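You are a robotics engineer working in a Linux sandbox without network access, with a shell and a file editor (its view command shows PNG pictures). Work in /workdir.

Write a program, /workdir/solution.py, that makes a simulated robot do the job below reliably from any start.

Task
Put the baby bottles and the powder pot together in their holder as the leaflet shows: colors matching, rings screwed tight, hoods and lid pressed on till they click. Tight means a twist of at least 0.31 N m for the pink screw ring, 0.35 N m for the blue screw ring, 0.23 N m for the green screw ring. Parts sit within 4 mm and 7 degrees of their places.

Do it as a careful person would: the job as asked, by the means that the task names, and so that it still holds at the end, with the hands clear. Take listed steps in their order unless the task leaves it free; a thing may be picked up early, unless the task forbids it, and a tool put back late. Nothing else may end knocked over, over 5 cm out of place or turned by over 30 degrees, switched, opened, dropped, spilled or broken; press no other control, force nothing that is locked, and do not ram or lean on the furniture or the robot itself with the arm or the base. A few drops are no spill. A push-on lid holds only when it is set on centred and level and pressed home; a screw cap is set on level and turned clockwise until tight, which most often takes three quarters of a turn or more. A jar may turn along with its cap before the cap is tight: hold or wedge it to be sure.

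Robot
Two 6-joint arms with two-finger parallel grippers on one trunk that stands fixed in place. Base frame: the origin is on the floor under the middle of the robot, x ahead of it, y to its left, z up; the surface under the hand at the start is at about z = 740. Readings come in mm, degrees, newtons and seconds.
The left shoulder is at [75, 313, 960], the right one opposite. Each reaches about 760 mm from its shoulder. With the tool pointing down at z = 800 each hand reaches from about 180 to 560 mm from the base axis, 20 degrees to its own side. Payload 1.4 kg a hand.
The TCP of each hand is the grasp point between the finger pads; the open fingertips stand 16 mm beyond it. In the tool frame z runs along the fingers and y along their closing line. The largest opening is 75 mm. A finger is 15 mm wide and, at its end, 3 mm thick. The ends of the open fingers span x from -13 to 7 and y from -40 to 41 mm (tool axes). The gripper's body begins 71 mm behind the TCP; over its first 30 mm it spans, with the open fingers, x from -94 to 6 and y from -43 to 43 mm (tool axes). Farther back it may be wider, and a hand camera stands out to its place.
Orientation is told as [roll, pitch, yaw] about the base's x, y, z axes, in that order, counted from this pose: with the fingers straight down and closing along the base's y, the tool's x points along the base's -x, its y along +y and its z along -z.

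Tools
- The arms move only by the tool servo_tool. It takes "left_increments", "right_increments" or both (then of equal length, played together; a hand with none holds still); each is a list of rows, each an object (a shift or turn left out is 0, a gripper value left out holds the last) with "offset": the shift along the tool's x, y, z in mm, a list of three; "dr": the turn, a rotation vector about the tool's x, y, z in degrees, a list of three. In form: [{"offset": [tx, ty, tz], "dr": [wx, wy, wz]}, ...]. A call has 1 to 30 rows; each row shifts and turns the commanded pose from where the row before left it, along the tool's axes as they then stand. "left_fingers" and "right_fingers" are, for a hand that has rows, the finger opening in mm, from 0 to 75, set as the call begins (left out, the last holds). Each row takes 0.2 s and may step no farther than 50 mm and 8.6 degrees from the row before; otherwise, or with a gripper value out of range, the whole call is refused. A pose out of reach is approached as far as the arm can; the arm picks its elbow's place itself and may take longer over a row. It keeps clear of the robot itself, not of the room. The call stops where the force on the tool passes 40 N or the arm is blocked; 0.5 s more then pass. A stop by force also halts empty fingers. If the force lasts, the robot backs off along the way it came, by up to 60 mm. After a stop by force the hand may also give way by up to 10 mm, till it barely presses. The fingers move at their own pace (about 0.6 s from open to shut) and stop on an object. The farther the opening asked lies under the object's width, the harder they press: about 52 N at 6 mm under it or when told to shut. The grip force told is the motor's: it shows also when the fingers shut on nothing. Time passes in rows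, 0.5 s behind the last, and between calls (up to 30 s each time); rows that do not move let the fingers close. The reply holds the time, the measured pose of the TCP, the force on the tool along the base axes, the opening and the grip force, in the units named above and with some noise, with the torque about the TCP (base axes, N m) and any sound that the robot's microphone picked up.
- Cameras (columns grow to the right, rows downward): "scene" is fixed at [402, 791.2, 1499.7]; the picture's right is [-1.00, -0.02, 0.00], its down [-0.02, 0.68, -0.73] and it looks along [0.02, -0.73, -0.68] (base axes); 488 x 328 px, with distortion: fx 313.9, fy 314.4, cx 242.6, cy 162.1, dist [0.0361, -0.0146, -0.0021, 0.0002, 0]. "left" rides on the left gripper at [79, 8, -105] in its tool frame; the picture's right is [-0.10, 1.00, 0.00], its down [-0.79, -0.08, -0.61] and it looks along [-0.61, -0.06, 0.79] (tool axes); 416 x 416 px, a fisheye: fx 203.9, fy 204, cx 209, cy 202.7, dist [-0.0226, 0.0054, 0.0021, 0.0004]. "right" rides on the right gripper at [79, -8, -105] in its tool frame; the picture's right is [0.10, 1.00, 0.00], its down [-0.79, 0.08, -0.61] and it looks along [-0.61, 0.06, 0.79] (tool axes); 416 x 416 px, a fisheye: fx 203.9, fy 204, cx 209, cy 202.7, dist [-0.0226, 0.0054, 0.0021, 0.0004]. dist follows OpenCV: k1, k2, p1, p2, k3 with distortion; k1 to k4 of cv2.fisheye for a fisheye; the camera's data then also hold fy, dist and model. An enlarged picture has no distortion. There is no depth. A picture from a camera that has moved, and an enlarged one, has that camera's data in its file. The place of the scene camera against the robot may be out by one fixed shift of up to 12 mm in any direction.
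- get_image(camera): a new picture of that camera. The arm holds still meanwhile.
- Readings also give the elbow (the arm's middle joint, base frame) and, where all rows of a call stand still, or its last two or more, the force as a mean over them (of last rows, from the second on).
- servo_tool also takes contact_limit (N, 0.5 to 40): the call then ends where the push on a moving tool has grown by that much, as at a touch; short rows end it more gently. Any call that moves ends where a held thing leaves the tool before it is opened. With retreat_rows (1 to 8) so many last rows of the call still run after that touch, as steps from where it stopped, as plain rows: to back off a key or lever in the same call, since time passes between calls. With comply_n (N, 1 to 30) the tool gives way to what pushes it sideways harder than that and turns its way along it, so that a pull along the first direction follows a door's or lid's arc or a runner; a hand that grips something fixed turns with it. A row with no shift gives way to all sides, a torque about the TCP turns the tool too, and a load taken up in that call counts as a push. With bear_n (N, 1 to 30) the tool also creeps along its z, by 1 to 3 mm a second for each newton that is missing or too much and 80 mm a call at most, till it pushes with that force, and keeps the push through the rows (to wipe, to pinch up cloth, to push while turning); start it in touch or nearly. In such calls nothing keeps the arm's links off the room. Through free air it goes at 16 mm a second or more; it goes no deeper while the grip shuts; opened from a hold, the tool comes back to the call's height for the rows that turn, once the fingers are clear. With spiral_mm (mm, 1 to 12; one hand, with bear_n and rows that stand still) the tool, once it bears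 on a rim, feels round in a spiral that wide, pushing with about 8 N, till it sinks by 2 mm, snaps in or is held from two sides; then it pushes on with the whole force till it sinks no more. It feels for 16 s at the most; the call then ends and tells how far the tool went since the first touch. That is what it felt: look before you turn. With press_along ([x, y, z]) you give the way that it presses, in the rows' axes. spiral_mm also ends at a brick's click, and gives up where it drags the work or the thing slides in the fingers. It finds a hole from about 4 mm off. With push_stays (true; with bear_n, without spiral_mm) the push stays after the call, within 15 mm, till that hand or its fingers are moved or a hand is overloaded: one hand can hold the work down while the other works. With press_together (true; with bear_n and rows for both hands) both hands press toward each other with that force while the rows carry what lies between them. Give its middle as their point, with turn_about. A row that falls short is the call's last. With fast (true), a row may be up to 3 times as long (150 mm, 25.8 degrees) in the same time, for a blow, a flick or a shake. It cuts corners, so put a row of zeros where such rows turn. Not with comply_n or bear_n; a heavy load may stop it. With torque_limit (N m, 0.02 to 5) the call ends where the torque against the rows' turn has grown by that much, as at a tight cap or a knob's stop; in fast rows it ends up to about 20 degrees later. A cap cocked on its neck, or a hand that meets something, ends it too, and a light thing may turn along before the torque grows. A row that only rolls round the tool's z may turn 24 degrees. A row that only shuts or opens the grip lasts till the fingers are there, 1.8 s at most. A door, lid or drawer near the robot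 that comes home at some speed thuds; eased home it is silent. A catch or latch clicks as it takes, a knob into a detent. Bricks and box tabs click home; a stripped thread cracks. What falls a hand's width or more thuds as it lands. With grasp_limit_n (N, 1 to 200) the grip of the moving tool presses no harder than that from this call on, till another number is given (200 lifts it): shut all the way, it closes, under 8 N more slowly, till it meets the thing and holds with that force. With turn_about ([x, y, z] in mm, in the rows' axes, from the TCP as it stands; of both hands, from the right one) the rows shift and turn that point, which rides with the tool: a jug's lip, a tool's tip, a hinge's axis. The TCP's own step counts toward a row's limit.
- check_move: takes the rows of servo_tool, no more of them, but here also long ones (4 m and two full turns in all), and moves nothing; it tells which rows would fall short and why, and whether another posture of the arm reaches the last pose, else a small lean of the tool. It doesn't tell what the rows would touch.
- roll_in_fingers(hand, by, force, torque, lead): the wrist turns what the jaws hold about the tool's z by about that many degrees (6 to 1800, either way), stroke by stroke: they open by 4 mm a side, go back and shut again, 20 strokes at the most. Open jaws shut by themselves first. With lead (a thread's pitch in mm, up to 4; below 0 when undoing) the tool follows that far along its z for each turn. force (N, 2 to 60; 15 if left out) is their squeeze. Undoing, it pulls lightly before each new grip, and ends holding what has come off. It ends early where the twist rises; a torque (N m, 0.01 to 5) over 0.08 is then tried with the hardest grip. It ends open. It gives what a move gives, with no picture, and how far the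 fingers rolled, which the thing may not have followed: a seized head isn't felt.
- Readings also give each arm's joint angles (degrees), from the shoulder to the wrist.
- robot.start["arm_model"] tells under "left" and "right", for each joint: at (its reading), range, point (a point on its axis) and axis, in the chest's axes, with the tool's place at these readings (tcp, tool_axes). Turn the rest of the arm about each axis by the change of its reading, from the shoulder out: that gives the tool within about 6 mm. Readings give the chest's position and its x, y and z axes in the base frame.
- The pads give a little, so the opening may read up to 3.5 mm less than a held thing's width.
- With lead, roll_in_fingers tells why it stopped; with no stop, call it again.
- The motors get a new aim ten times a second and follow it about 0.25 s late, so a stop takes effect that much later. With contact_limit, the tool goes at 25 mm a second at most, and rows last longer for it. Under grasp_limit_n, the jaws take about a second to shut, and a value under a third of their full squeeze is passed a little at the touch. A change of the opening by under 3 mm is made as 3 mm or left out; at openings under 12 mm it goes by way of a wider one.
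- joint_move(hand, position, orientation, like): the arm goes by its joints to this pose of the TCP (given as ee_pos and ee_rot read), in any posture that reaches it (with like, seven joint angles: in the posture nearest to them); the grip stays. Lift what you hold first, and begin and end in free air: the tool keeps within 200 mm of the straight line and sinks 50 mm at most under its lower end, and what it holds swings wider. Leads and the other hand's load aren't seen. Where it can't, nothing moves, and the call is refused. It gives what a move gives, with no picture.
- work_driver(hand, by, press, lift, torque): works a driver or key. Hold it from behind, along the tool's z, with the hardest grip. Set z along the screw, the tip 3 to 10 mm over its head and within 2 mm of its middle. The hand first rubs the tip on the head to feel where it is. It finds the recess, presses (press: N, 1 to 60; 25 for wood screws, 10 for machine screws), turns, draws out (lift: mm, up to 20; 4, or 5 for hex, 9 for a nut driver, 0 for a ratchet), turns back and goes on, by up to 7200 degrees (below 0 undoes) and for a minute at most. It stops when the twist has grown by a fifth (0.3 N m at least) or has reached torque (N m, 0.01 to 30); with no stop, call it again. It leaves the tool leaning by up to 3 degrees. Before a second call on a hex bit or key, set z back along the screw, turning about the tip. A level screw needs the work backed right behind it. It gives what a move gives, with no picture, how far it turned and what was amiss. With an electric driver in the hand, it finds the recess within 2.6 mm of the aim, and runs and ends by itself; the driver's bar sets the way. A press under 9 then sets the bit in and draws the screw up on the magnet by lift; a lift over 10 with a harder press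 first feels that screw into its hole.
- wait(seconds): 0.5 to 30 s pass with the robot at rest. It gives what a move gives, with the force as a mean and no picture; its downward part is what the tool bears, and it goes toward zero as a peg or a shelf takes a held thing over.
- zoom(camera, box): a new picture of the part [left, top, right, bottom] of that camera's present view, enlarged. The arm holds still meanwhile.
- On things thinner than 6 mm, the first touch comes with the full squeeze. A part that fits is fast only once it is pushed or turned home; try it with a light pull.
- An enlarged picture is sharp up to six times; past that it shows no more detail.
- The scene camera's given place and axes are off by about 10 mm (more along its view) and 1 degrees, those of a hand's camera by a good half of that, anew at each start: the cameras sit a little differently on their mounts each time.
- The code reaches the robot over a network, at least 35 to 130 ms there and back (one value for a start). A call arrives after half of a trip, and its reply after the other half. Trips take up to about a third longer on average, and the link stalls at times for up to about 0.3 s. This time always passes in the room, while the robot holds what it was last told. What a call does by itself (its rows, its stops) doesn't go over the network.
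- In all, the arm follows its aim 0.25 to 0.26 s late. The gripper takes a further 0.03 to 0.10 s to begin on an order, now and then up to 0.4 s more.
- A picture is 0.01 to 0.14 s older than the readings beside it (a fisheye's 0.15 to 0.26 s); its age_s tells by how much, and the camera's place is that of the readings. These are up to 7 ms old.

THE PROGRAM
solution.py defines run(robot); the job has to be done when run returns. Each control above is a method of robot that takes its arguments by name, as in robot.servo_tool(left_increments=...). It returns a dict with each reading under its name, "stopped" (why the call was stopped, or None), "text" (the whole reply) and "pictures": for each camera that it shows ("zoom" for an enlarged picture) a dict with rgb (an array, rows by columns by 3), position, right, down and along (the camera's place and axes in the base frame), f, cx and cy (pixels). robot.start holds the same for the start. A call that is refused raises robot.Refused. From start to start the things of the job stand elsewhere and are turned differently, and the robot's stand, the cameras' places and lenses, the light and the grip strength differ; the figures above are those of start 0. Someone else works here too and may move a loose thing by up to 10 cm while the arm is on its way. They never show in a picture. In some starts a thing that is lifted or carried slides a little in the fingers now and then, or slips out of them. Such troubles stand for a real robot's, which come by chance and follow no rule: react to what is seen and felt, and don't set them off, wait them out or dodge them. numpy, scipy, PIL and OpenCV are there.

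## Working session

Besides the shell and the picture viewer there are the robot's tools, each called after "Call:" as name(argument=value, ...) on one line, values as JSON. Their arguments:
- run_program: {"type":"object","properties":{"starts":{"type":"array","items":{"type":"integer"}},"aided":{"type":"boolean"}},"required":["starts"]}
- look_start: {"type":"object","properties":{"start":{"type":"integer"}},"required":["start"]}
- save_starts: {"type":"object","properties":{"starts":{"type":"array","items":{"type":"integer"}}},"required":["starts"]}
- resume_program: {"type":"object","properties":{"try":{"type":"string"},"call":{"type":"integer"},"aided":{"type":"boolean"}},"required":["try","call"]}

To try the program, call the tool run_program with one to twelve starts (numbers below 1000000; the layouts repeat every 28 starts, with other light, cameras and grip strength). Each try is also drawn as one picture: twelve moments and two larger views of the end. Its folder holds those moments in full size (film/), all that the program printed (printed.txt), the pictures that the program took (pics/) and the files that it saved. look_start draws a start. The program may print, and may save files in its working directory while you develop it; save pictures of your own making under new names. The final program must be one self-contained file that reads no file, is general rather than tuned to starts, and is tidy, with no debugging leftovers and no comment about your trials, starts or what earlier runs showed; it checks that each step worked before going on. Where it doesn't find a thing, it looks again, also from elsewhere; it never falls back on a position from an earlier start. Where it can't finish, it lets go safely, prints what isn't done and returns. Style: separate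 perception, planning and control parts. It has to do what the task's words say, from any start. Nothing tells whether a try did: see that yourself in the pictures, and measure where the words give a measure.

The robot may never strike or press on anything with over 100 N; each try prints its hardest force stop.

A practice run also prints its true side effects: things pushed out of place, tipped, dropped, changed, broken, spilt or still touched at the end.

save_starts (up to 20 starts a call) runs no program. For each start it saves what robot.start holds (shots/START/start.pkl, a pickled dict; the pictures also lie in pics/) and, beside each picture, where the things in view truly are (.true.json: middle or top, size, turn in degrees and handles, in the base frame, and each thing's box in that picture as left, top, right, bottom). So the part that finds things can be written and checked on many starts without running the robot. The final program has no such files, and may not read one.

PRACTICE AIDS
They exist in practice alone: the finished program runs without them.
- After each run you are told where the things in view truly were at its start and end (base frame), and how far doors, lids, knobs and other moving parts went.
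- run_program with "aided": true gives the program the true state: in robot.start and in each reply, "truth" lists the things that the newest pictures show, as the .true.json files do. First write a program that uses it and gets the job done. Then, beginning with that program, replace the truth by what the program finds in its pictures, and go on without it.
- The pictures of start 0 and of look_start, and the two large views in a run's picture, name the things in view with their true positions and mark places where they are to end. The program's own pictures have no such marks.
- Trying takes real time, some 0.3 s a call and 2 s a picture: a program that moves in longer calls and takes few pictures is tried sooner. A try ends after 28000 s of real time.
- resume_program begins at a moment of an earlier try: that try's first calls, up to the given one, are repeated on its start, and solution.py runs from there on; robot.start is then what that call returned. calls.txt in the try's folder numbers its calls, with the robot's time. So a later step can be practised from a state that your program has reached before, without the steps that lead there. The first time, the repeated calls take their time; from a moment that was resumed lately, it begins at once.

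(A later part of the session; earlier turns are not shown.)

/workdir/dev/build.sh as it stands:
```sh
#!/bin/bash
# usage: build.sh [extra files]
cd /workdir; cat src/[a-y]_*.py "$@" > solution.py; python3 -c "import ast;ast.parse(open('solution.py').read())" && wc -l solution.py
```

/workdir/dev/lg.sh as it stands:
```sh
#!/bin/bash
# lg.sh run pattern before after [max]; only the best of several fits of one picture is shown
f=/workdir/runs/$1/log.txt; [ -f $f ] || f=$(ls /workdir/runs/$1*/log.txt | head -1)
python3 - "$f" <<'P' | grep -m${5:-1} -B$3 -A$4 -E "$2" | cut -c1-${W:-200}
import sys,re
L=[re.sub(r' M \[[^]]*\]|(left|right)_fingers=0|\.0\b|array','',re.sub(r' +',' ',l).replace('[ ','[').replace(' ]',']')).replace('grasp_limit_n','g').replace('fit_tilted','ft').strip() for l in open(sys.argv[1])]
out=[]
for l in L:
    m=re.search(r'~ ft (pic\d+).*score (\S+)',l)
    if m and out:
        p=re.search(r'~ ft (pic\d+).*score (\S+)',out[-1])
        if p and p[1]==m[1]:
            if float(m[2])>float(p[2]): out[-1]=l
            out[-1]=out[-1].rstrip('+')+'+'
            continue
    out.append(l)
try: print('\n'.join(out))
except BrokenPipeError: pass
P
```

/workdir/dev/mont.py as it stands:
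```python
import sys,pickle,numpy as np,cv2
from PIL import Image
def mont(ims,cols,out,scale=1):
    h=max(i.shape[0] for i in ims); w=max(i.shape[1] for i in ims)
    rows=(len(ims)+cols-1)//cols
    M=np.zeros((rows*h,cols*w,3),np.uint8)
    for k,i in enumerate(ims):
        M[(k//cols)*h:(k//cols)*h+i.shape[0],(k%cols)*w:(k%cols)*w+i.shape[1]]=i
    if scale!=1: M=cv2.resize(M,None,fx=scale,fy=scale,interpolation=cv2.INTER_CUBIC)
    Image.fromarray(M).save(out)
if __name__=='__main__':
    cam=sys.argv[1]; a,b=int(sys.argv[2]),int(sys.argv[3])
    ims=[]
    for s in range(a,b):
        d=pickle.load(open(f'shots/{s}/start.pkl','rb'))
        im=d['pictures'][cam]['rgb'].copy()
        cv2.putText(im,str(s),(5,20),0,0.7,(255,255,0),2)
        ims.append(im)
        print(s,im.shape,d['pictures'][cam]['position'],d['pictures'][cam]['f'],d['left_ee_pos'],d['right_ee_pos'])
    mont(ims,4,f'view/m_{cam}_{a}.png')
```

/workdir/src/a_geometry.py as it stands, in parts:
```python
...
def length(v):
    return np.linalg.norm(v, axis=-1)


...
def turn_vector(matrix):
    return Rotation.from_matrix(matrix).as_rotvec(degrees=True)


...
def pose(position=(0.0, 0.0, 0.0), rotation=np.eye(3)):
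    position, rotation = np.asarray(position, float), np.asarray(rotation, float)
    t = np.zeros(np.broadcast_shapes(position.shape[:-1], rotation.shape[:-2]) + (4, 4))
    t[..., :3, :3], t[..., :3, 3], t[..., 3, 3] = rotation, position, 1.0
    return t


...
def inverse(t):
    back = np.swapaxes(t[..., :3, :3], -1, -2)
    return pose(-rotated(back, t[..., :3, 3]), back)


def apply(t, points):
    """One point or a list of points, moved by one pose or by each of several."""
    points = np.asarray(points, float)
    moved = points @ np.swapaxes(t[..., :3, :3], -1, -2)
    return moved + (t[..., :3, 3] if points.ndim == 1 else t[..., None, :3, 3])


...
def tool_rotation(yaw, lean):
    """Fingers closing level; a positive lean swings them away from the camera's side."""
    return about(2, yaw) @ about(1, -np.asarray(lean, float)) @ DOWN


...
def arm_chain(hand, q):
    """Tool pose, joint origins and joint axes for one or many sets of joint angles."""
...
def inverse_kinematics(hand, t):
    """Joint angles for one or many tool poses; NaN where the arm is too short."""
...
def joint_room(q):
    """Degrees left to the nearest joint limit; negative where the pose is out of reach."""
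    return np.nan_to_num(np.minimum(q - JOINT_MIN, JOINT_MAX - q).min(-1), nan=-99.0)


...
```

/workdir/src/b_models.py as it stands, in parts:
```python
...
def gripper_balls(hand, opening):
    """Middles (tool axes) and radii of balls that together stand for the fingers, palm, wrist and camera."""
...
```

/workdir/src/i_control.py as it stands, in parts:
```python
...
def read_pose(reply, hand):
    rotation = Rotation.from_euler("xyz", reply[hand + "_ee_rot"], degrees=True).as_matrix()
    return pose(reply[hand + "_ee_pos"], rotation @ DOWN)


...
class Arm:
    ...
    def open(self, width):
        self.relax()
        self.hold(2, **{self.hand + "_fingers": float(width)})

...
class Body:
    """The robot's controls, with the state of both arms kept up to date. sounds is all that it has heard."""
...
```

```bash
cd /workdir; W=190 dev/lg.sh 035_start2 "SHORT" 14 4 3 2>/dev/null; sed -n 1,40p src/a_geometry.py | grep -n "JOINT_M\|UPPER\|FORE\|WRIST"
```

```text
238.4 #155 . l 7 contact_limit=16 T[311.8 65.8 828.5] yaw -44 lean 1 F [0.1, -0.4, -1.1] w 50.6
240.2 #156 . l 6 bear_n=5 T[311.4 66.1 827.5] yaw -44 lean 1 F [0.12, -0.16, 5.44] w 50.6
240.2 #156 lower_on -> True
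240.2 #156 lowered [0.5 1.5 2.]
243.7 #159 inspect L pink bottle@[307.9 66.8 828.]/0 [308.8 67.1 748.]
243.7 #160 ~ ft pic50 pink bottle@[308.2 68.7 829.6]/0 d[-0.6 1.6 1.6] score 0.69 [pink baby bottle [303, 64, 804] yaw 80 tilt 0 z[748, 860]]
243.7 #160 === step, cpu 67
243.7 #160 take L Carry(left green bottle@[555.2 435. 820.]/0 lean 12 -> seat [410. -56. 828.] lean 12 cost 0.3)
248.7 #164 ~ judge pic52 Sight 0.93 green bottle@[555.2 436.1 821.7]/0 d[-0. 1.1 1.7] [green baby bottle [553, 429, 796] yaw -143 tilt 0 z[740, 852]]
250.9 #165 centre [1.2 -0.6 3.5] -> [1.2 -0.6 3.5] 0
253.3 #166 . l 6 g=40  T[551.9 436.4 817.4] yaw 10 lean 12 F [-0.19, 0.16, 1.63] w 50.6
254.9 #167 take -> True
254.9 #167 seat L green well@[410.5 -56.1 768.]/0
254.9 #167 sight_seat L green well@[410.5 -56.1 768.]/0
259.8 #168 SHORT {'left': ([-0.1, -1.4, 4.2, -2.6, -0.1, 0.])} {'left': ([40.6, 64.5, 27.7, 78.3, 98.2, 42.7])}
259.8 #168 MISHAP the left arm was stopped
259.8 #168 MISHAP the left arm was stopped
259.8 #168 let_go
259.8 #168 put_away L
--
395.8 #246 look_at_held R
395.8 #247 ~ ft pic84 teal vent@[309.6 70.5 878.1]/0 d[0.7 0.5 0.1] score 0.79 [vent tube [303, 65, 840] yaw 110 tilt 0 z[790, 890]]
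395.8 #247 look_at_held -> None inside [73.6 2.6 54.4] axis [-86. -3. -51.]
395.8 #247 lower_on -> False
395.8 #247 lowered [0.8 1.8 6.5]
398 #248 sight_seat R pink well@[308.6 68.8 768.]/0
398.8 #250 look_at_held R
398.8 #251 ~ ft pic86 teal vent@[309.6 67.1 977.3]/1 d[-0.6 -0.4 -0.1] score 0.87 [vent tube [303, 63, 939] yaw 110 tilt 0 z[889, 989]]
398.8 #251 look_at_held -> None inside [74.6 2.6 53.1] axis [-87. -3. -50.]
398.8 #252 ~ fit_parts pic87 ['well', 'bottle'] Fit q0.81 s0.73 d[1. -0.1 0.3]
398.8 #252 sight_seat -> (T[301.8 64.3 874.4] yaw 32 lean 60, [309.6 68.7 783.3])
398.8 #252 lower_on R T[301.8 64.3 874.4] yaw 32 lean 60 [309.6 68.7 783.3]
402.8 #254 centre [-0. 0.4 -103.3] -> [-0. 0.4 -103.3] 0
404.3 #255 . r 5 contact_limit=16 T[300.3 61.3 881.4] yaw 32 lean 59 F [-0.4, -0.5, 1] w 32.8
404.3 #255 SHORT {'right': ([-0.2, -1.4, -0.6, 3.1, 0. , 0.2])} {'right': ([66. , 14.3, 130.7, -15.3, 124. , 19.2])}
404.3 #255 look_at_held R
404.3 #256 ~ ft pic88 teal vent@[308.6 66.1 877.8]/1 d[0.6 0.4 0.1] score 0.82 [vent tube [302, 60, 840] yaw 110 tilt 0 z[790, 891]]
404.3 #256 look_at_held -> None inside [73.7 2.4 54.3] axis [-86. -2. -51.]
404.3 #256 lower_on -> False
404.3 #256 lowered [-1. -3.5 7.1]
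407.3 #258 sight_seat R pink well@[308.6 68.8 768.]/0
408.1 #260 look_at_held R
408.1 #261 ~ ft pic90 teal vent@[308.9 70.9 970.1]/1 d[-0.7 -0.5 -0.1] score 0.85 [vent tube [304, 66, 932] yaw 110 tilt 0 z[882, 982]]
408.1 #261 look_at_held -> None inside [74.5 2.6 53.2] axis [-87. -3. -50.]
408.1 #262 ~ fit_parts pic91 ['well', 'bottle'] Fit q0.85 s0.73 d[0.4 0.5 0.1]
408.1 #262 sight_seat -> (T[301.4 65. 874.3] yaw 32 lean 60, [309. 69.4 783.1])
408.1 #262 lower_on R T[301.4 65. 874.3] yaw 32 lean 60 [309. 69.4 783.1]
417.3 #268 centre [-0.8 2.9 -99.3] -> [1.2 3.5 -100.] 4
419.2 #269 . r 5 contact_limit=16 T[301. 59.4 885.1] yaw 33 lean 58 F [0.3, 0.8, 0.3] w 32.8
419.2 #269 SHORT {'right': ([-0.2, -2.1, -1.8, 6.2, -0.2, 0.])} {'right': ([66.1, 13.8, 129.3, -11.8, 123.9, 19.3])}
419.2 #269 look_at_held R
419.2 #270 ~ ft pic92 teal vent@[309.4 64.2 881.3]/2 d[0.8 0.5 0.1] score 0.84 [vent tube [301, 58, 843] yaw 110 tilt 2 z[793, 894]]
419.2 #270 look_at_held -> None inside [73.7 2.5 54.3] axis [-86. -3. -50.]
419.2 #270 lower_on -> False
27:UPPER_ARM = 264.0
28:FOREARM = np.array([245.0, 0.0, 60.0])
29:WRIST_LINK = 74.0
30:WRIST_TO_TCP = np.array([44.0, 0.0, 166.3])
31:JOINT_MIN = np.array([-148.0, -88.0, 14.0, -88.0, 2.0, -118.0])
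32:JOINT_MAX = np.array([173.0, 118.0, 175.0, 88.0, 178.0, 118.0])
```

```bash
cd /workdir; sed -n '254,256p;268,270p' runs/035_start2/calls.txt | cut -c1-300; cat dev/lib.py | head -40; cat > /tmp/t.py <<'E'
import sys; sys.path.insert(0,'/workdir/dev')
from lib import *
for q in ([66. , 14.3, 130.7, -15.3, 124. , 19.2],[66.2,15.7,131.3,-18.4,124,19]):
    T,o,a=arm_chain('right',np.array(q)); print(T[:3,3].round(), o.round())
    m,r=gripper_balls('right',33); P=apply(T,m); i=(P[:,0]-r).argmin(); print(P[i],r[i])
E
OMP_NUM_THREADS=1 python3 /tmp/t.py
```

```text
254 402.8 s servo_tool
255 404.3 s servo_tool
256 404.4 s zoom
268 417.3 s servo_tool
269 419.2 s servo_tool
270 419.2 s zoom
import glob,pickle,sys,json,time,os
for f in sorted(glob.glob('/workdir/src/[a-y]_*.py')): exec(compile(open(f).read(),f,'exec'))
np.set_printoptions(precision=2,suppress=True,linewidth=200)
from mont import mont
from PIL import Image
campose=camera_pose
def truth_parts(T):
    out=[]
    for t in T:
        n=t['name']; p=np.array(t['centre']); col=n.split()[0]; p0=np.array([p[0],p[1],t['foot_top_z'][0]])
        if 'holder' in n:
            for i,c in enumerate(WELL_ORDER): out.append(('well',c,pose(p0+direction(t['yaw'])*(i-1.5)*WELL_PITCH+PLATE*Z)))
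        elif 'baby' in n: out.append(('bottle',col,pose(p0)))
        elif 'ring' in n: out.append(('ring',col,pose(p0)))
        elif 'hood' in n: out.append(('hood',col,pose(p0)))
        elif 'teat' in n: out.append(('teat','amber',pose(p0)))
        elif 'lid' in n: out.append(('lid','yellow',pose(p0)))
        elif 'pot' in n: out.append(('pot','cream',pose(p0)))
    return out
def draw(pic,parts,k=2,img=None,others=(),txt=None):
    im=cv2.resize(np.clip(pic.rgb,0,255).astype(np.uint8),None,fx=k,fy=k,interpolation=cv2.INTER_CUBIC) if img is None else img
    for i,part in enumerate(parts):
        if not pic.sees(part.centre,-40): continue
        e=outline(pic,part,[p for p in others if p is not part])
        for p,c in zip(e.pixels,e.coloured):
            x,y=(p+.5)*k-.5; cv2.circle(im,(int(round(x*8)),int(round(y*8))),5,(255,0,0) if c else (0,255,255),-1,cv2.LINE_AA,3)
        if len(e.pixels) and txt: cv2.putText(im,txt[i],tuple((e.pixels.min(0)*k).astype(int)),0,0.4,(255,255,0))
    return im
def things(s):
    seen={}
    for c in ('scene','left','right'):
        for t in json.load(open(f'/workdir/shots/{s%28}/pics/000_{c}.true.json'))['things']:
            seen[(t['name'],tuple(t['centre']))]=t
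    return list(seen.values())
class FakeArm: pass
def load_survey(s,run=None,cal=False):
    run=run or [r for r in ('011','023','024') if glob.glob(f'/workdir/runs/{r}_start{s}/log.pkl')][0]
    L=pickle.load(open(f'/workdir/runs/{run}_start{s}/log.pkl','rb')); pics=[]; arms={}
    for h in SIDE:
        l=[x for x in L if x['h']==h]; st=l[0]
[304.  49. 877.] [[  60. -300.  960.]
 [  68. -282.  960.]
 [  95. -222. 1216.]
 [ 172.  -49. 1050.]
 [ 195.    3. 1002.]
 [ 195.    3. 1002.]]
[ 169.     -8.84 1020.12] 38.0
[304.  53. 872.] [[  60. -300.  960.]
 [  68. -282.  960.]
 [  97. -216. 1214.]
 [ 171.  -48. 1041.]
 [ 194.    5.  995.]
 [ 194.    5.  995.]]
[ 168.34   -7.67 1012.62] 38.0
```

```bash
cd /workdir; ls runs/035_start2/ | head -20; ls runs/035_start2/film; ls runs/035_start2/pics | head
```

```text
calls.txt
film
film.png
log.txt
looks.pkl
pics
printed.txt
room.pkl
solution.py
state_116.pkl
state_138.pkl
state_160.pkl
state_176.pkl
state_230.pkl
state_277.pkl
state_298.pkl
state_351.pkl
state_379.pkl
state_39.pkl
state_394.pkl
00_0s.png
01_335s.png
02_925s.png
03_1158s.png
04_1192s.png
05_1202s.png
06_1216s.png
07_1233s.png
08_1243s.png
09_1257s.png
10_1263s.png
11_1373s.png
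000_left.json
000_left.png
000_right.json
000_right.png
000_scene.json
000_scene.png
005_zoom.json
005_zoom.png
006_zoom.json
006_zoom.png
```

View /workdir/start0/pics/000_scene.png

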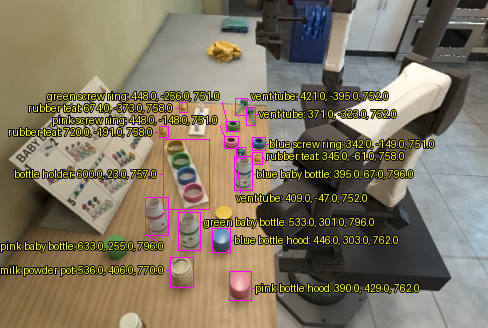

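```bash
cd /workdir; cat > exp/zcheck.py <<'E'

def run(robot):
    np.set_printoptions(precision=0, suppress=True, linewidth=220)
    body = Body(robot); hand='right'; arm = body.arms[hand]
    now = read_pose(body.reply, hand); shown=0
    for lean, yaw in ((60,32),(90,0),(90,40),(30,30)):
      for y in (-250,-100,60):
        for z in (800, 875, 950):
            lo, hi = 200., 420.; why=''
            for _ in range(6):
                x=(lo+hi)/2
                T = pose([x,y,z], tool_rotation(yaw, lean)); q=inverse_kinematics(hand,T)
                step = inverse(now) @ T
                r = robot.check_move(right_increments=[{"offset": step[:3,3].tolist(), "dr": turn_vector(step[:3,:3]).tolist()}])
                t=r['text']
                if shown<2 : print(t[:400]); shown+=1
                if 'short' in t and 'no row' not in t.lower() and 'none' not in t.lower(): lo=x; why=t
                else: hi=x
            T = pose([hi,y,z], tool_rotation(yaw, lean)); q=inverse_kinematics(hand,T)
            o=arm_chain(hand,q)[1]
            print(lean,yaw,y,z,'x',round(hi),'knuckle',o[3],'wrist',o[4],'room %.0f'%joint_room(q), why[30:130].replace('\n',' '))
E
dev/build.sh exp/zcheck.py
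```

```text
2504 solution.py
```

Call:
run_program(starts=[2], aided=true)

```text
start 2: the program ran to its end; ended at 10 s after 216 calls; force stops 0; side effects: none; picture: runs/036_start2/film.png
truly, at the start (base frame, mm): bottle holder middle [460.0, 12.0, 757.0], turned -89.0 degrees; pink baby bottle middle [360.0, 172.0, 796.0], turned 95.0 degrees; vent tube middle [591.0, -400.0, 752.0], turned 7.0 degrees; rubber teat middle [557.0, -181.0, 758.0], turned -104.0 degrees; blue baby bottle middle [352.0, -50.0, 796.0], turned 70.0 degrees; vent tube middle [459.0, -330.0, 752.0], turned -79.0 degrees; rubber teat middle [334.0, -320.0, 758.0], turned -177.0 degrees; green baby bottle middle [553.0, 429.0, 796.0], turned -143.0 degrees; vent tube middle [385.0, -177.0, 752.0], turned 57.0 degrees; rubber teat middle [294.0, -132.0, 758.0], turned -20.0 degrees; milk powder pot middle [477.0, 237.0, 770.0], turned -9.0 degrees; pink screw ring middle [581.0, -41.0, 751.0], turned -2.0 degrees; pink bottle hood middle [331.0, 439.0, 762.0], turned -29.0 degrees; blue screw ring middle [328.0, -237.0, 751.0], turned -63.0 degrees; blue bottle hood middle [322.0, 247.0, 762.0], turned 16.0 degrees; green screw ring middle [453.0, -429.0, 751.0], turned -172.0 degrees
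truly, at the end (base frame, mm): bottle holder middle [460.0, 12.0, 757.0], turned -89.0 degrees; pink baby bottle middle [360.0, 172.0, 796.0], turned 95.0 degrees; vent tube middle [591.0, -400.0, 752.0], turned 7.0 degrees; rubber teat middle [557.0, -181.0, 758.0], turned -104.0 degrees; blue baby bottle middle [352.0, -50.0, 796.0], turned 70.0 degrees; vent tube middle [459.0, -330.0, 752.0], turned -79.0 degrees; rubber teat middle [334.0, -320.0, 758.0], turned -177.0 degrees; green baby bottle middle [553.0, 429.0, 796.0], turned -143.0 degrees; vent tube middle [385.0, -177.0, 752.0], turned 57.0 degrees; rubber teat middle [294.0, -132.0, 758.0], turned -20.0 degrees; milk powder pot middle [477.0, 237.0, 770.0], turned -9.0 degrees; pink screw ring middle [581.0, -41.0, 751.0], turned -2.0 degrees; pink bottle hood middle [331.0, 439.0, 762.0], turned -29.0 degrees; blue screw ring middle [328.0, -237.0, 751.0], turned -63.0 degrees; blue bottle hood middle [322.0, 247.0, 762.0], turned 16.0 degrees; green screw ring middle [453.0, -429.0, 751.0], turned -172.0 degrees
uckle [ 147. -332.  994.] wrist [ 217. -357.  994.] room -1 ow 1 (row 1: joint 3 at its end (1 is at the shoulder); short by 3.0 mm and 2.0 degrees; no clear po
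90 40 -100 800 x 420 knuckle [ 224. -234.  844.] wrist [ 293. -207.  844.] room -33 ow 1 (row 1: joint 4 at its end (1 is at the shoulder); short by 30.0 mm and 15.0 degrees; no clear 
90 40 -100 875 x 420 knuckle [ 224. -234.  919.] wrist [ 293. -207.  919.] room -16 ow 1 (row 1: joint 4 at its end (1 is at the shoulder); short by 9.0 mm and 7.0 degrees; no clear po
90 40 -100 950 x 320 knuckle [ 132. -249.  994.] wrist [ 193. -207.  994.] room -2 ow 1 (row 1: joint 3 at its end (1 is at the shoulder); short by 1.0 mm and 3.0 degrees; no clear po
90 40 60 800 x 420 knuckle [ 243. -101.  844.] wrist [293. -47. 844.] room -11 ow 1 (row 1: joint 4 at its end (1 is at the shoulder); short by 15.0 mm and 7.0 degrees; no clear p
90 40 60 875 x 368 knuckle [ 198. -107.  919.] wrist [241. -47. 919.] room -4 ow 1 (row 1: joint 4 at its end (1 is at the shoulder); short by 4.0 mm and 2.0 degrees; no clear po
90 40 60 950 x 265 knuckle [ 116. -118.  994.] wrist [138. -47. 994.] room 12 ow 1 (row 1: the arm would meet the robot's body; short by 10.0 mm and 6.0 degrees; no clear posture
30 30 -250 800 x 293 knuckle [ 219. -277. 1031.] wrist [ 254. -273.  966.] room 17 ow 1 (row 1: the arm would meet the robot's body; short by 4.0 mm and 1.0 degrees; no clear posture 
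30 30 -250 875 x 248 knuckle [ 174. -279. 1106.] wrist [ 209. -273. 1041.] room 21 ow 1 (row 1: the arm would meet the robot's body; short by 29.0 mm and 6.0 degrees; no clear posture
30 30 -250 950 x 224 knuckle [ 150. -280. 1181.] wrist [ 185. -273. 1116.] room 35 ow 1 (row 1: the arm would meet the robot's body; short by 13.0 mm and 3.0 degrees; no clear posture
30 30 -100 800 x 293 knuckle [ 227. -147. 1030.] wrist [ 254. -123.  966.] room 31 ow 1 (row 1: the arm would meet the robot's body; short by 4.0 mm and 1.0 degrees; no clear posture 
30 30 -100 875 x 203 knuckle [ 148. -151. 1107.] wrist [ 164. -123. 1041.] room 30 
30 30 -100 950 x 203 knuckle [ 148. -151. 1182.] wrist [ 164. -123. 1116.] room 44 
30 30 60 800 x 293 knuckle [ 237.    9. 1032.] wrist [254.  37. 966.] room 65 ow 1 (row 1: the arm would meet the robot's body; short by 4.0 mm and 1.0 degrees; no clear posture 
30 30 60 875 x 203 knuckle [ 156.   10. 1109.] wrist [ 164.   37. 1041.] room 59 
30 30 60 950 x 203 knuckle [ 156.   10. 1184.] wrist [ 164.   37. 1116.] room 42
```

```bash
cd /workdir; sed -E 's/\(row 1: |ow 1 |; short by.*//g' runs/036_start2/printed.txt | cut -c1-130 | head -48; W=170 dev/lg.sh 035_start2 "MISHAP the hand does not get" 7 1 1 2>/dev/null
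```

```text
right hand would fall short: rjoint 3 at its end (1 is at the shoulder)
every row is in reach
60 32 -250 800 x 324 knuckle [ 161. -309.  965.] wrist [ 220. -315.  921.] room -1 joint 3 at its end (1 is at the shoulder)
60 32 -250 875 x 300 knuckle [ 137. -308. 1040.] wrist [ 196. -315.  996.] room 3 the arm would meet the robot's body
60 32 -250 950 x 265 knuckle [ 103. -306. 1116.] wrist [ 162. -315. 1071.] room 17 the arm would meet the robot's body
60 32 -100 800 x 303 knuckle [ 154. -209.  959.] wrist [ 200. -165.  921.] room 6 the arm would meet the robot's body
60 32 -100 875 x 300 knuckle [ 151. -210. 1034.] wrist [ 196. -165.  996.] room 11 the arm would meet the robot's body
60 32 -100 950 x 203 knuckle [  83. -221. 1116.] wrist [ 100. -165. 1071.] room 19 
60 32 60 800 x 303 knuckle [174. -60. 963.] wrist [200.  -5. 921.] room 38 the arm would meet the robot's body
60 32 60 875 x 300 knuckle [ 171.  -60. 1038.] wrist [196.  -5. 996.] room 41 the arm would meet the robot's body
60 32 60 950 x 203 knuckle [  93.  -59. 1121.] wrist [ 100.   -5. 1071.] room 46 
90 0 -250 800 x 420 knuckle [ 182. -268.  844.] wrist [ 254. -250.  844.] room -50 joint 4 at its end (1 is at the shoulder)
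90 0 -250 875 x 420 knuckle [ 182. -268.  919.] wrist [ 254. -250.  919.] room -30 joint 4 at its end (1 is at the shoulder)
90 0 -250 950 x 382 knuckle [ 145. -273.  994.] wrist [ 216. -250.  994.] room -2 joint 3 at its end (1 is at the shoulder)
90 0 -100 800 x 420 knuckle [ 202. -153.  844.] wrist [ 254. -100.  844.] room -26 joint 4 at its end (1 is at the shoulder)
90 0 -100 875 x 420 knuckle [ 202. -153.  919.] wrist [ 254. -100.  919.] room -10 joint 4 at its end (1 is at the shoulder)
90 0 -100 950 x 293 knuckle [ 103. -170.  994.] wrist [ 127. -100.  994.] room 8 the arm would meet the robot's body
90 0 60 800 x 413 knuckle [213.  -6. 844.] wrist [247.  60. 844.] room 2 the arm would meet the robot's body
90 0 60 875 x 320 knuckle [135. -12. 919.] wrist [154.  60. 919.] room 7 the arm would meet the robot's body
90 0 60 950 x 293 knuckle [113. -13. 994.] wrist [127.  60. 994.] room 8 the arm would meet the robot's body
90 40 -250 800 x 420 knuckle [ 221. -339.  844.] wrist [ 293. -357.  844.] room -37 joint 4 at its end (1 is at the shoulder)
90 40 -250 875 x 420 knuckle [ 221. -339.  919.] wrist [ 293. -357.  919.] room -19 joint 4 at its end (1 is at the shoulder)
90 40 -250 950 x 344 knuckle [ 147. -332.  994.] wrist [ 217. -357.  994.] room -1 joint 3 at its end (1 is at the shoulder)
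90 40 -100 800 x 420 knuckle [ 224. -234.  844.] wrist [ 293. -207.  844.] room -33 joint 4 at its end (1 is at the shoulder)
90 40 -100 875 x 420 knuckle [ 224. -234.  919.] wrist [ 293. -207.  919.] room -16 joint 4 at its end (1 is at the shoulder)
90 40 -100 950 x 320 knuckle [ 132. -249.  994.] wrist [ 193. -207.  994.] room -2 joint 3 at its end (1 is at the shoulder)
90 40 60 800 x 420 knuckle [ 243. -101.  844.] wrist [293. -47. 844.] room -11 joint 4 at its end (1 is at the shoulder)
90 40 60 875 x 368 knuckle [ 198. -107.  919.] wrist [241. -47. 919.] room -4 joint 4 at its end (1 is at the shoulder)
90 40 60 950 x 265 knuckle [ 116. -118.  994.] wrist [138. -47. 994.] room 12 the arm would meet the robot's body
30 30 -250 800 x 293 knuckle [ 219. -277. 1031.] wrist [ 254. -273.  966.] room 17 the arm would meet the robot's body
30 30 -250 875 x 248 knuckle [ 174. -279. 1106.] wrist [ 209. -273. 1041.] room 21 the arm would meet the robot's body
30 30 -250 950 x 224 knuckle [ 150. -280. 1181.] wrist [ 185. -273. 1116.] room 35 the arm would meet the robot's body
30 30 -100 800 x 293 knuckle [ 227. -147. 1030.] wrist [ 254. -123.  966.] room 31 the arm would meet the robot's body
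30 30 -100 875 x 203 knuckle [ 148. -151. 1107.] wrist [ 164. -123. 1041.] room 30 
30 30 -100 950 x 203 knuckle [ 148. -151. 1182.] wrist [ 164. -123. 1116.] room 44 
30 30 60 800 x 293 knuckle [ 237.    9. 1032.] wrist [254.  37. 966.] room 65 the arm would meet the robot's body
30 30 60 875 x 203 knuckle [ 156.   10. 1109.] wrist [ 164.   37. 1041.] room 59 
30 30 60 950 x 203 knuckle [ 156.   10. 1184.] wrist [ 164.   37. 1116.] room 42 
761.2 #460 lowered [0.3 2.2 -2.1]
764.1 #462 inspect R amber teat@[435.4 -104.8 873.]/0 [436.6 -103.9 865.]
764.1 #463 ~ ft pic169 amber teat@[435.1 -102.4 873.6]/0 d[-1.5 1.5 0.6] score 0.90 [rubber teat [429, -108, 883] yaw -177 tilt 0 z[865, 901]]
764.1 #463 === step, cpu 184
764.1 #463 take R Carry(right amber teat@[557. -183.2 748.]/0 lean 10 -> seat [375. -53. 873.] lean 10 cost 1.4)
767.9 #466 ~ review pic170 moved ['pink ring [4. -12. 0.]'] gone []
767.9 #467 ~ judge pic171 Sight 0.71 amber teat@[565.4 -187.1 750.5]/0 d[8.4 -3.9 2.5] [rubber teat [557, -181, 758] yaw -104 tilt 0 z[740, 776]]
769.9 #468 MISHAP the hand does not get to it
769.9 #468 let_go
```

```bash
cd /workdir; cat > /tmp/t.py <<'E'
import sys,re; sys.path.insert(0,'/workdir/dev')
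from lib import *
from scipy.optimize import least_squares
D=[];F=[]
for l in open('/workdir/runs/036_start2/printed.txt'):
    m=re.match(r'(\d+) (\d+) (-?\d+) (\d+) x (\d+)',l)
    if not m: continue
    lean,yaw,y,z,x=map(int,m.groups())
    T=pose([x,y,z],tool_rotation(yaw,lean)); q=inverse_kinematics('right',T); J=arm_chain('right',q)[1]
    mm,r=gripper_balls('right',75); fore=J[3]+np.array([[0.],[.25],[.5]])*(J[2]-J[3])
    P=np.vstack([fore,apply(T,mm)]); R=np.r_[[38.]*3,r]
    (D if 'body' in l else F).append((l[:22],P,R))
def dist(P,R,X0,Z0):
    d=np.c_[P[:,0]-X0,P[:,2]-Z0]; return (length(np.maximum(d,0))+np.minimum(d.max(1),0)-R)
f=lambda v:[dist(P,R,*v).min() for _,P,R in D]
s=least_squares(f,[200,880],loss='soft_l1',f_scale=4); print(s.x)
for (n,P,R),e in zip(D,f(s.x)): i=dist(P,R,*s.x).argmin(); print(n,'%.0f'%e,P[i].round(),R[i])
print([ (n,round(dist(P,R,*s.x).min())) for n,P,R in F if dist(P,R,*s.x).min()<15])
E
OMP_NUM_THREADS=1 python3 /tmp/t.py
```

```text
[170.97 851.77]
60 32 -250 875 x 300 k -2 [ 180. -334.  865.] 18.0
60 32 -250 950 x 265 k 70 [ 145. -334.  940.] 18.0
60 32 -100 800 x 303 k -6 [ 183. -184.  790.] 18.0
60 32 -100 875 x 300 k -2 [ 180. -184.  865.] 18.0
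60 32 60 800 x 303 knu -6 [183. -24. 790.] 18.0
60 32 60 875 x 300 knu -2 [180. -24. 865.] 18.0
90 0 -100 950 x 293 kn -2 [ 171. -108.  868.] 18.0
90 0 60 800 x 413 knuc 4 [213.  -6. 844.] 38.0
90 0 60 875 x 320 knuc 9 [194.  52. 840.] 14.0
90 0 60 950 x 293 knuc -2 [171.  52. 868.] 18.0
90 40 60 950 x 265 knu -1 [177. -25. 868.] 18.0
30 30 -250 800 x 293 k -1 [ 183. -323.  865.] 18.0
30 30 -250 875 x 248 k 53 [ 215. -218.  881.] 0.0
30 30 -250 950 x 224 k 88 [ 204. -215.  933.] 0.0
30 30 -100 800 x 293 k -1 [ 183. -173.  865.] 18.0
30 30 60 800 x 293 knu -1 [183. -13. 865.] 18.0
[('60 32 -250 800 x 324 k', 15), ('90 0 -250 800 x 420 kn', -27), ('90 0 -100 800 x 420 kn', -7), ('90 40 -250 800 x 420 k', 12), ('90 40 -100 800 x 420 k', 15), ('30 30 -100 875 x 203 k', 14), ('30 30 60 875 x 203 knu', 14)]
```

```bash
cd /workdir; for r in 035_start20 035_start2; do grep -E "twist [LR]|torque|TRUE" runs/$r/log.txt | sed -E 's/^ *[0-9.]+ #[0-9]+ +//; s/ holder \[[^]]*\] yaw/ H/; s/ring \[[^]]*\] //; s/TRUE *//; s/@\[.*\]\/0//' | awk '/^torque/{printf "%s %s%s%s t%s | ", $2,$4,$5,$6,$8; next} {print}' | cut -c1-120 | head -34; echo; done
```

```text
before tilt 0/0 rel 56.0 H -89.0 tilt 0
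twist R blue ring [ 1.  0. -0.] 14.00
0.04 [0.39,0.05,9.5] t14.7 | tilt 15/15 rel 57.0 H -89.0 tilt 0
0.31 [-1.59,-0.46,10.09] t14.9 | tilt 15/15 rel 61.0 H -89.0 tilt 0
0.50 [0.79,0.0,11.38] t15.0 | tilt 15/15 rel 63.0 H -89.0 tilt 0
0.51 [-0.8,-0.51,11.44] t15.0 | tilt 15/15 rel 65.0 H -90.0 tilt 0
0.48 [0.0,-0.69,11.74] t15.0 | tilt 15/15 rel 66.0 H -91.0 tilt 0
0.57 [-0.16,-0.97,12.35] t15.1 | tilt 15/15 rel 66.0 H -91.0 tilt 0
after tilt 0/0 rel 67.0 H -92.0 tilt 0
before tilt 0/0 rel 46.0 H -92.0 tilt 0
twist R green ring [ 1. -0.  0.] 14.00
0.44 [-0.53,0.78,11.35] t13.5 | tilt 13/13 rel 50.0 H -92.0 tilt 0
after tilt 0/0 rel 49.0 H -92.0 tilt 0
before tilt 0/0 rel 289.0 H -93.0 tilt 0
twist R pink ring [-1.  0. -0.] 14.00
0.34 [0.34,0.03,7.93] t14.3 | tilt 14/14 rel 289.0 H -93.0 tilt 0
0.31 [0.75,-0.63,7.68] t14.5 | tilt 14/14 rel 289.0 H -94.0 tilt 0
0.35 [1.46,-0.04,8.18] t14.6 | tilt 14/14 rel 289.0 H -97.0 tilt 0
0.37 [0.26,-1.18,6.59] t15.0 | tilt 14/14 rel 290.0 H -100.0 tilt 0
0.35 [-0.79,-1.67,7.2] t15.0 | tilt 14/14 rel 290.0 H -101.0 tilt 0
0.35 [1.53,0.49,8.44] t15.3 | tilt 15/15 rel 290.0 H -104.0 tilt 0
0.38 [-0.74,-1.83,7.4] t15.4 | tilt 15/15 rel 290.0 H -106.0 tilt 0
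0.35 [1.71,0.66,8.74] t15.5 | tilt 15/15 rel 290.0 H -108.0 tilt 0
0.42 [-0.09,-0.88,7.44] t15.7 | tilt 15/15 rel 291.0 H -111.0 tilt 0
0.39 [0.49,-0.47,7.7] t15.7 | tilt 15/15 rel 291.0 H -113.0 tilt 0
0.41 [-0.18,-1.49,6.9] t15.8 | tilt 15/15 rel 291.0 H -114.0 tilt 0
0.42 [1.34,0.15,8.15] t15.7 | tilt 15/15 rel 291.0 H -116.0 tilt 0
0.40 [1.21,-0.06,7.82] t15.9 | tilt 15/15 rel 292.0 H -118.0 tilt 0
0.36 [0.17,-0.96,7.95] t15.9 | tilt 15/15 rel 291.0 H -119.0 tilt 0
0.41 [-0.66,-1.85,7.03] t16.0 | tilt 15/15 rel 291.0 H -122.0 tilt 0
0.37 [0.12,-0.72,8.14] t16.1 | tilt 15/15 rel 292.0 H -123.0 tilt 0
after tilt 0/0 rel 294.0 H -123.0 tilt 0
before tilt 0/0 rel 294.0 H -123.0 tilt 0
twist R pink ring [-1.  0. -0.] 15.00

before tilt 0/0 rel 263.0 H -41.0 tilt 0
twist R green ring [ 0.6  0.8 -0. ] 14.00
-0.04 [-3.27,1.99,6.69] t12.4 | tilt 12/12 rel 262.0 H -45.0 tilt 0
0.27 [-0.12,1.17,6.66] t12.6 | tilt 12/12 rel 264.0 H -45.0 tilt 0
0.05 [0.48,1.2,5.84] t12.9 | tilt 13/13 rel 263.0 H -45.0 tilt 0
0.29 [0.63,0.11,7.31] t13.5 | tilt 13/13 rel 264.0 H -45.0 tilt 0
0.42 [-0.12,0.4,7.65] t13.4 | tilt 13/13 rel 264.0 H -45.0 tilt 0
0.40 [-0.46,0.22,7.54] t13.4 | tilt 13/13 rel 266.0 H -45.0 tilt 0
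0.49 [-0.58,-0.01,7.81] t13.4 | tilt 13/13 rel 267.0 H -45.0 tilt 0
after tilt 0/0 rel 268.0 H -45.0 tilt 0
before tilt 0/0 rel 7.0 H -45.0 tilt 0
twist R blue ring [ 0.7  0.7 -0. ] 14.00
0.34 [-2.81,-1.66,7.3] t13.8 | tilt 14/14 rel 8.0 H -45.0 tilt 0
0.42 [-1.82,-1.13,7.27] t13.7 | tilt 13/13 rel 10.0 H -45.0 tilt 0
0.52 [-0.54,-0.15,7.82] t13.7 | tilt 13/13 rel 11.0 H -45.0 tilt 0
0.54 [-1.01,-0.13,7.68] t13.6 | tilt 13/13 rel 13.0 H -45.0 tilt 0
0.63 [-1.44,0.06,7.15] t13.5 | tilt 13/13 rel 13.0 H -45.0 tilt 0
after tilt 0/0 rel 13.0 H -45.0 tilt 0
before tilt 0/0 rel 315.0 H -45.0 tilt 0
twist R pink ring [-0.7 -0.7  0. ] 14.00
0.14 [1.43,-1.96,9.57] t13.6 | tilt 13/12 rel 316.0 H -47.0 tilt 2
0.13 [0.89,-2.52,10.08] t14.0 | tilt 13/13 rel 317.0 H -51.0 tilt 2
0.11 [1.02,-1.68,10.06] t14.3 | tilt 13/13 rel 317.0 H -55.0 tilt 2
0.07 [0.41,-3.03,8.83] t14.5 | tilt 13/13 rel 317.0 H -60.0 tilt 2
0.11 [1.27,-1.53,9.61] t14.5 | tilt 13/13 rel 318.0 H -65.0 tilt 1
0.01 [0.65,-2.35,10.03] t14.6 | tilt 13/13 rel 317.0 H -69.0 tilt 0
0.03 [-0.28,-1.14,10.78] t14.8 | tilt 13/13 rel 319.0 H -71.0 tilt 0
after tilt 0/0 rel 319.0 H -71.0 tilt 0
before tilt 0/0 rel 319.0 H -71.0 tilt 0
twist R pink ring [-0.7 -0.7  0. ] 15.00
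0.20 [-0.61,-2.21,8.36] t15.0 | tilt 14/14 rel 318.0 H -71.0 tilt 0
0.36 [0.62,-1.85,7.99] t15.4 | tilt 15/15 rel 318.0 H -72.0 tilt 0
0.35 [0.98,-1.06,8.73] t15.7 | tilt 15/15 rel 319.0 H -74.0 tilt 0
0.36 [0.75,-1.93,7.62] t15.9 | tilt 15/15 rel 320.0 H -76.0 tilt 0
```

```bash
cd /workdir; W=200 dev/lg.sh 035_start2 "MISHAP it does not get tight" 4 18 1 2>/dev/null; echo; W=200 dev/lg.sh 035_start8 "MISHAP it does not get tight" 3 22 1 2>/dev/null
```

```text
1264.8 #790 torque 0.03 F [0.91, 2.31, -0.32] tilt 16.2
1264.8 #791 TRUE ring [319, -43, 863] tilt 15/15 rel 324 holder [299, -138, 757] yaw -96 tilt 0
1270.2 #794 twist -> False
1270.2 #795 TRUE after ring [323, -51, 863] tilt 17/17 rel 324 holder [300, -142, 757] yaw -97 tilt 0
1271.8 #796 MISHAP it does not get tight
1271.8 #796 let_go
1271.8 #796 === step, cpu 196
1271.8 #796 tighten pink ring@[325.8 11. 864.3]/0
1277.7 #799 ~ review pic207 moved ['pink well [-8. -32. 0.]', 'blue well [-74. -55. 0.]', 'green well [-139. -78. 0.]', 'yellow well [-205. -101. 0.]', 'pink ring [-8. -32. 0.]', 'blue ring [-74. -55.
1277.7 #799 === step, cpu 197
1277.7 #799 tighten pink ring@[317.8 -20.9 864.3]/0
1290.1 #805 ~ ft pic209 pink ring@[318.8 -16.7 869.2]/0 d[0. 3.3 0.9] score 0.08 [pink screw ring [323, -50, 864] yaw -62 tilt 17 z[845, 883]]
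1290.1 #805 MISHAP the pink ring is not where it was seen before
1290.1 #805 let_go
1290.1 #805 === step, cpu 197
1290.1 #805 look_round
1334.1 #838 ~ review pic226 moved ['blue hood [13. 3. -0.]'] gone []
1334.1 #838 ~ review pic228 moved ['blue hood [-10. -8. 0.]'] gone []
1334.1 #838 let_go
1334.1 #838 === step, cpu 228
1334.1 #838 let_go
1334.1 #838 === step, cpu 229

685.4 #436 TRUE ring [369, -18, 860] tilt 1/1 rel 69 holder [279, -94, 756] yaw -141 tilt 1
690.7 #439 twist -> False
690.7 #440 TRUE after ring [371, -18, 860] tilt 1/1 rel 69 holder [279, -94, 756] yaw -141 tilt 1
692.4 #441 MISHAP it does not get tight
692.4 #441 let_go
692.4 #441 === step, cpu 110
692.4 #441 tighten pink ring@[396.1 -10.6 864.3]/0
699.1 #444 ~ review pic110 moved [] gone ['blue ring']
699.1 #445 ~ ft pic111 pink ring@[395. -8.5 866.4]/0 d[-1.1 2.1 -1.9] score 0.10 [pink screw ring [371, -18, 860] yaw -96 tilt 1 z[849, 871]]
699.1 #445 MISHAP the pink ring is not where it was seen before
699.1 #445 let_go
701.4 #446 === step, cpu 111
701.4 #446 look_round
749.4 #479 ~ review pic113 moved [] gone ['pink well', 'blue well', 'green well', 'yellow well', 'pink ring', 'teal vent', 'amber teat', 'cream pot', 'amber teat', 'teal vent', 'amber teat', 'green bo
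749.4 #479 ~ review pic115 moved [] gone ['pink well', 'blue well', 'green well', 'yellow well', 'pink ring', 'teal vent', 'amber teat', 'cream pot', 'amber teat', 'teal vent', 'amber teat', 'green bo
749.4 #479 ~ review pic117 moved [] gone ['pink well', 'blue well', 'green well', 'yellow well', 'pink ring', 'teal vent', 'amber teat', 'cream pot', 'amber teat', 'teal vent', 'amber teat', 'green bo
749.4 #479 ~ review pic119 moved [] gone ['pink well', 'blue well', 'green well', 'yellow well', 'pink ring', 'teal vent', 'amber teat', 'cream pot', 'amber teat', 'teal vent', 'amber teat', 'green bo
749.4 #479 ~ review pic121 moved [] gone ['pink well', 'blue well', 'green well', 'yellow well', 'pink ring', 'teal vent', 'amber teat', 'cream pot', 'amber teat', 'teal vent', 'amber teat', 'green bo
749.4 #479 ~ review pic123 moved [] gone ['pink well', 'blue well', 'green well', 'yellow well', 'pink ring', 'teal vent', 'amber teat', 'cream pot', 'amber teat', 'teal vent', 'amber teat', 'green bo
749.4 #479 ~ review pic129 moved [] gone ['blue ring']
749.4 #479 ~ review pic131 moved [] gone ['blue ring']
749.4 #479 let_go
749.4 #479 === step, cpu 159
749.4 #479 let_go
749.4 #479 === step, cpu 160
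749.4 #479 let_go
```

```bash
cd /workdir; cat src/e_search.py | sed -n 95,208p
```

```text
    size = len(ArmModel.USUAL)
    known = {}

    def cameras(model, terms):
        if (model.hand, terms.tobytes()) not in known:
            model.errors = model.USUAL + model.SPREAD * terms
            known[model.hand, terms.tobytes()] = model.tool(q, slack) @ model.mount * (hands == model.hand)[:, None, None]
        return known[model.hand, terms.tobytes()]

    def misfit(x):
        terms, centres = x[:len(models) * size], spots + x[len(models) * size:].reshape(-1, 3)
        camera = sum(cameras(model, own) for model, own in zip(models, terms.reshape(-1, size)))
        expected = apply(inverse(camera), centres[owner][:, None])[:, 0]
        across = (unit(expected) - unit(seen)) * distance / (0.5 + 0.0015 * distance) / np.sqrt(doubt)
        deep = (length(expected)[:, None] / distance - 1) / (0.025 * doubt ** 2)
        return np.concatenate([across.ravel(), deep.ravel(), (centres[:, 2] - levels) / loose, terms])

    x = np.concatenate([(m.errors - m.USUAL) / m.SPREAD for m in models] + [np.zeros(spots.size)])
    for loss, scale in (("soft_l1", 3.0), ("cauchy", 2.5)):
        x = least_squares(misfit, x, loss=loss, f_scale=scale, max_nfev=25, ftol=1e-4).x
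        known.clear()
    for model, terms in zip(models, x[:len(models) * size].reshape(-1, size)):
        model.errors = model.USUAL + model.SPREAD * terms
    for picture in pictures:
        picture.locate()
    return spots + x[len(models) * size:].reshape(-1, 3)


def gather(sightings, wanted, radius):
    """The best supported place for each wanted part, as lists of sightings; no two share a place."""
    centres = np.array([s.part.centre for s in sightings]).reshape(-1, 3)
    groups = []
    for seed, centre in zip(sightings, centres):
        near = [s for s, gap in zip(sightings, length(flat(centres - centre)))
                if gap < radius and (s.kind, s.colour) == (seed.kind, seed.colour)]
        groups.append(list({id(s.picture): s for s in sorted(near, key=lambda s: s.score)}.values()))
    groups.sort(key=lambda group: -sum(s.score ** 4 for s in group))
    tracks, missing, taken = [], list(wanted), []
    for group in groups:
        centre = np.median([s.part.centre for s in group], 0)
        if (group[0].kind, group[0].colour) in missing and all(length(flat(centre - t)) > 28 for t in taken):
            missing.remove((group[0].kind, group[0].colour))
            tracks.append(group)
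            taken.append(centre)
    return tracks


def merged(track, centre=None):
    """One part out of its sightings."""
    parts = [sighting.part for sighting in track]
    weights = np.array([s.score ** 4 / length(s.seen[:3, 3]) ** 2 for s in track])
    axes = np.array([part.axis for part in parts])
    leader = max(axes, key=lambda axis: weights[angle_between(axes, axis) < 20].sum())
    weights = weights * (angle_between(axes, leader) < 20)
    axis = unit(weights @ axes) if leader[2] < 0.9 else Z
    centre = weights @ np.array([part.centre for part in parts]) / weights.sum() if centre is None else centre
    return parts[0].at(pose(centre - parts[0].shape.centre[2] * axis, align(Z, axis)))


def holder_wells(middle, azimuth):
    return [Part("well", colour, resting_pose(middle + offset * direction(azimuth), azimuth, 0, PLATE))
            for colour, offset in zip(WELL_ORDER, WELL_OFFSETS)]


def holder_through(wells):
    """All wells of the holder, from two or more of them that agree; none if there are no such."""
    for count in (4, 3, 2):
        for some in itertools.combinations(wells, count):
            offsets = np.array([WELL_OFFSETS[WELL_ORDER.index(well.colour)] for well in some])
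            feet = np.array([flat(well.foot) for well in some])
            azimuth = heading((offsets - offsets.mean()) @ feet)
            middles = feet - np.outer(offsets, direction(azimuth))
            if np.ptp(offsets) > 0 and length(middles - middles.mean(0)).max() < 7:
                return holder_wells(middles.mean(0), azimuth)
    return []


def cross_check(pictures, parts, known=()):
    """Sightings of the parts in all the pictures that should show them."""
    sightings = [judge(picture, part, 5.0, [*known, *(p for p in parts if length(p.centre - part.centre) > 40)], 1.5)
                 for part in parts for picture in pictures
                 if length(part.centre - picture.eye) < 620 and picture.sees(part.centre)]
    return [sighting for sighting in sightings if sighting.score > 0.42]


def seek(pictures, wanted, known, fallen):
    """Those of the wanted parts on which two or more of the pictures agree."""
    sightings = [s for picture in pictures for s in detect(picture, wanted, known, True, fallen)]
    leads = [merged(track) for track in gather(sightings, 4 * wanted, 16.0)]
    sightings = [sighting for lead in leads for sighting in cross_check(pictures, [lead], known)]
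    return [merged(track) for track in gather(sightings, wanted, 16.0) if len(track) > 1]


def lacking(parts):
    wanted = list(KIT)
    for part in parts:
        wanted.remove((part.kind, part.colour))
    return wanted


def take_stock(pictures):
    """Calibrates the arms on the survey's pictures and tells where the parts are."""
    for model in {picture.model for picture in pictures}:
        model.tint = wood_tint([picture for picture in pictures if picture.model is model])
    sightings = [sighting for picture in pictures for sighting in detect(picture, KIT)]
    single = [item for item in KIT if KIT.count(item) == 1]
    for wanted, radius, least in ((single, 60.0, 0.55), (KIT, 20.0, 0.5)):
        tracks = gather([s for s in sightings if s.score > least], wanted, radius)
        calibrate(pictures, [track for track in tracks if len(track) > 1])
    leads = [merged(track) for track in gather(sightings, KIT + 2 * [("teat", "amber")], 16.0)]
    tracks = [track for track in gather(cross_check(pictures, leads), KIT, 16.0) if len(track) > 1]
    parts = [merged(track, centre) for track, centre in zip(tracks, calibrate(pictures, tracks))]
    parts = holder_through([p for p in parts if p.kind == "well"]) + [p for p in parts if p.kind != "well"]
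    return parts + seek(pictures, lacking(parts), parts, False)
```

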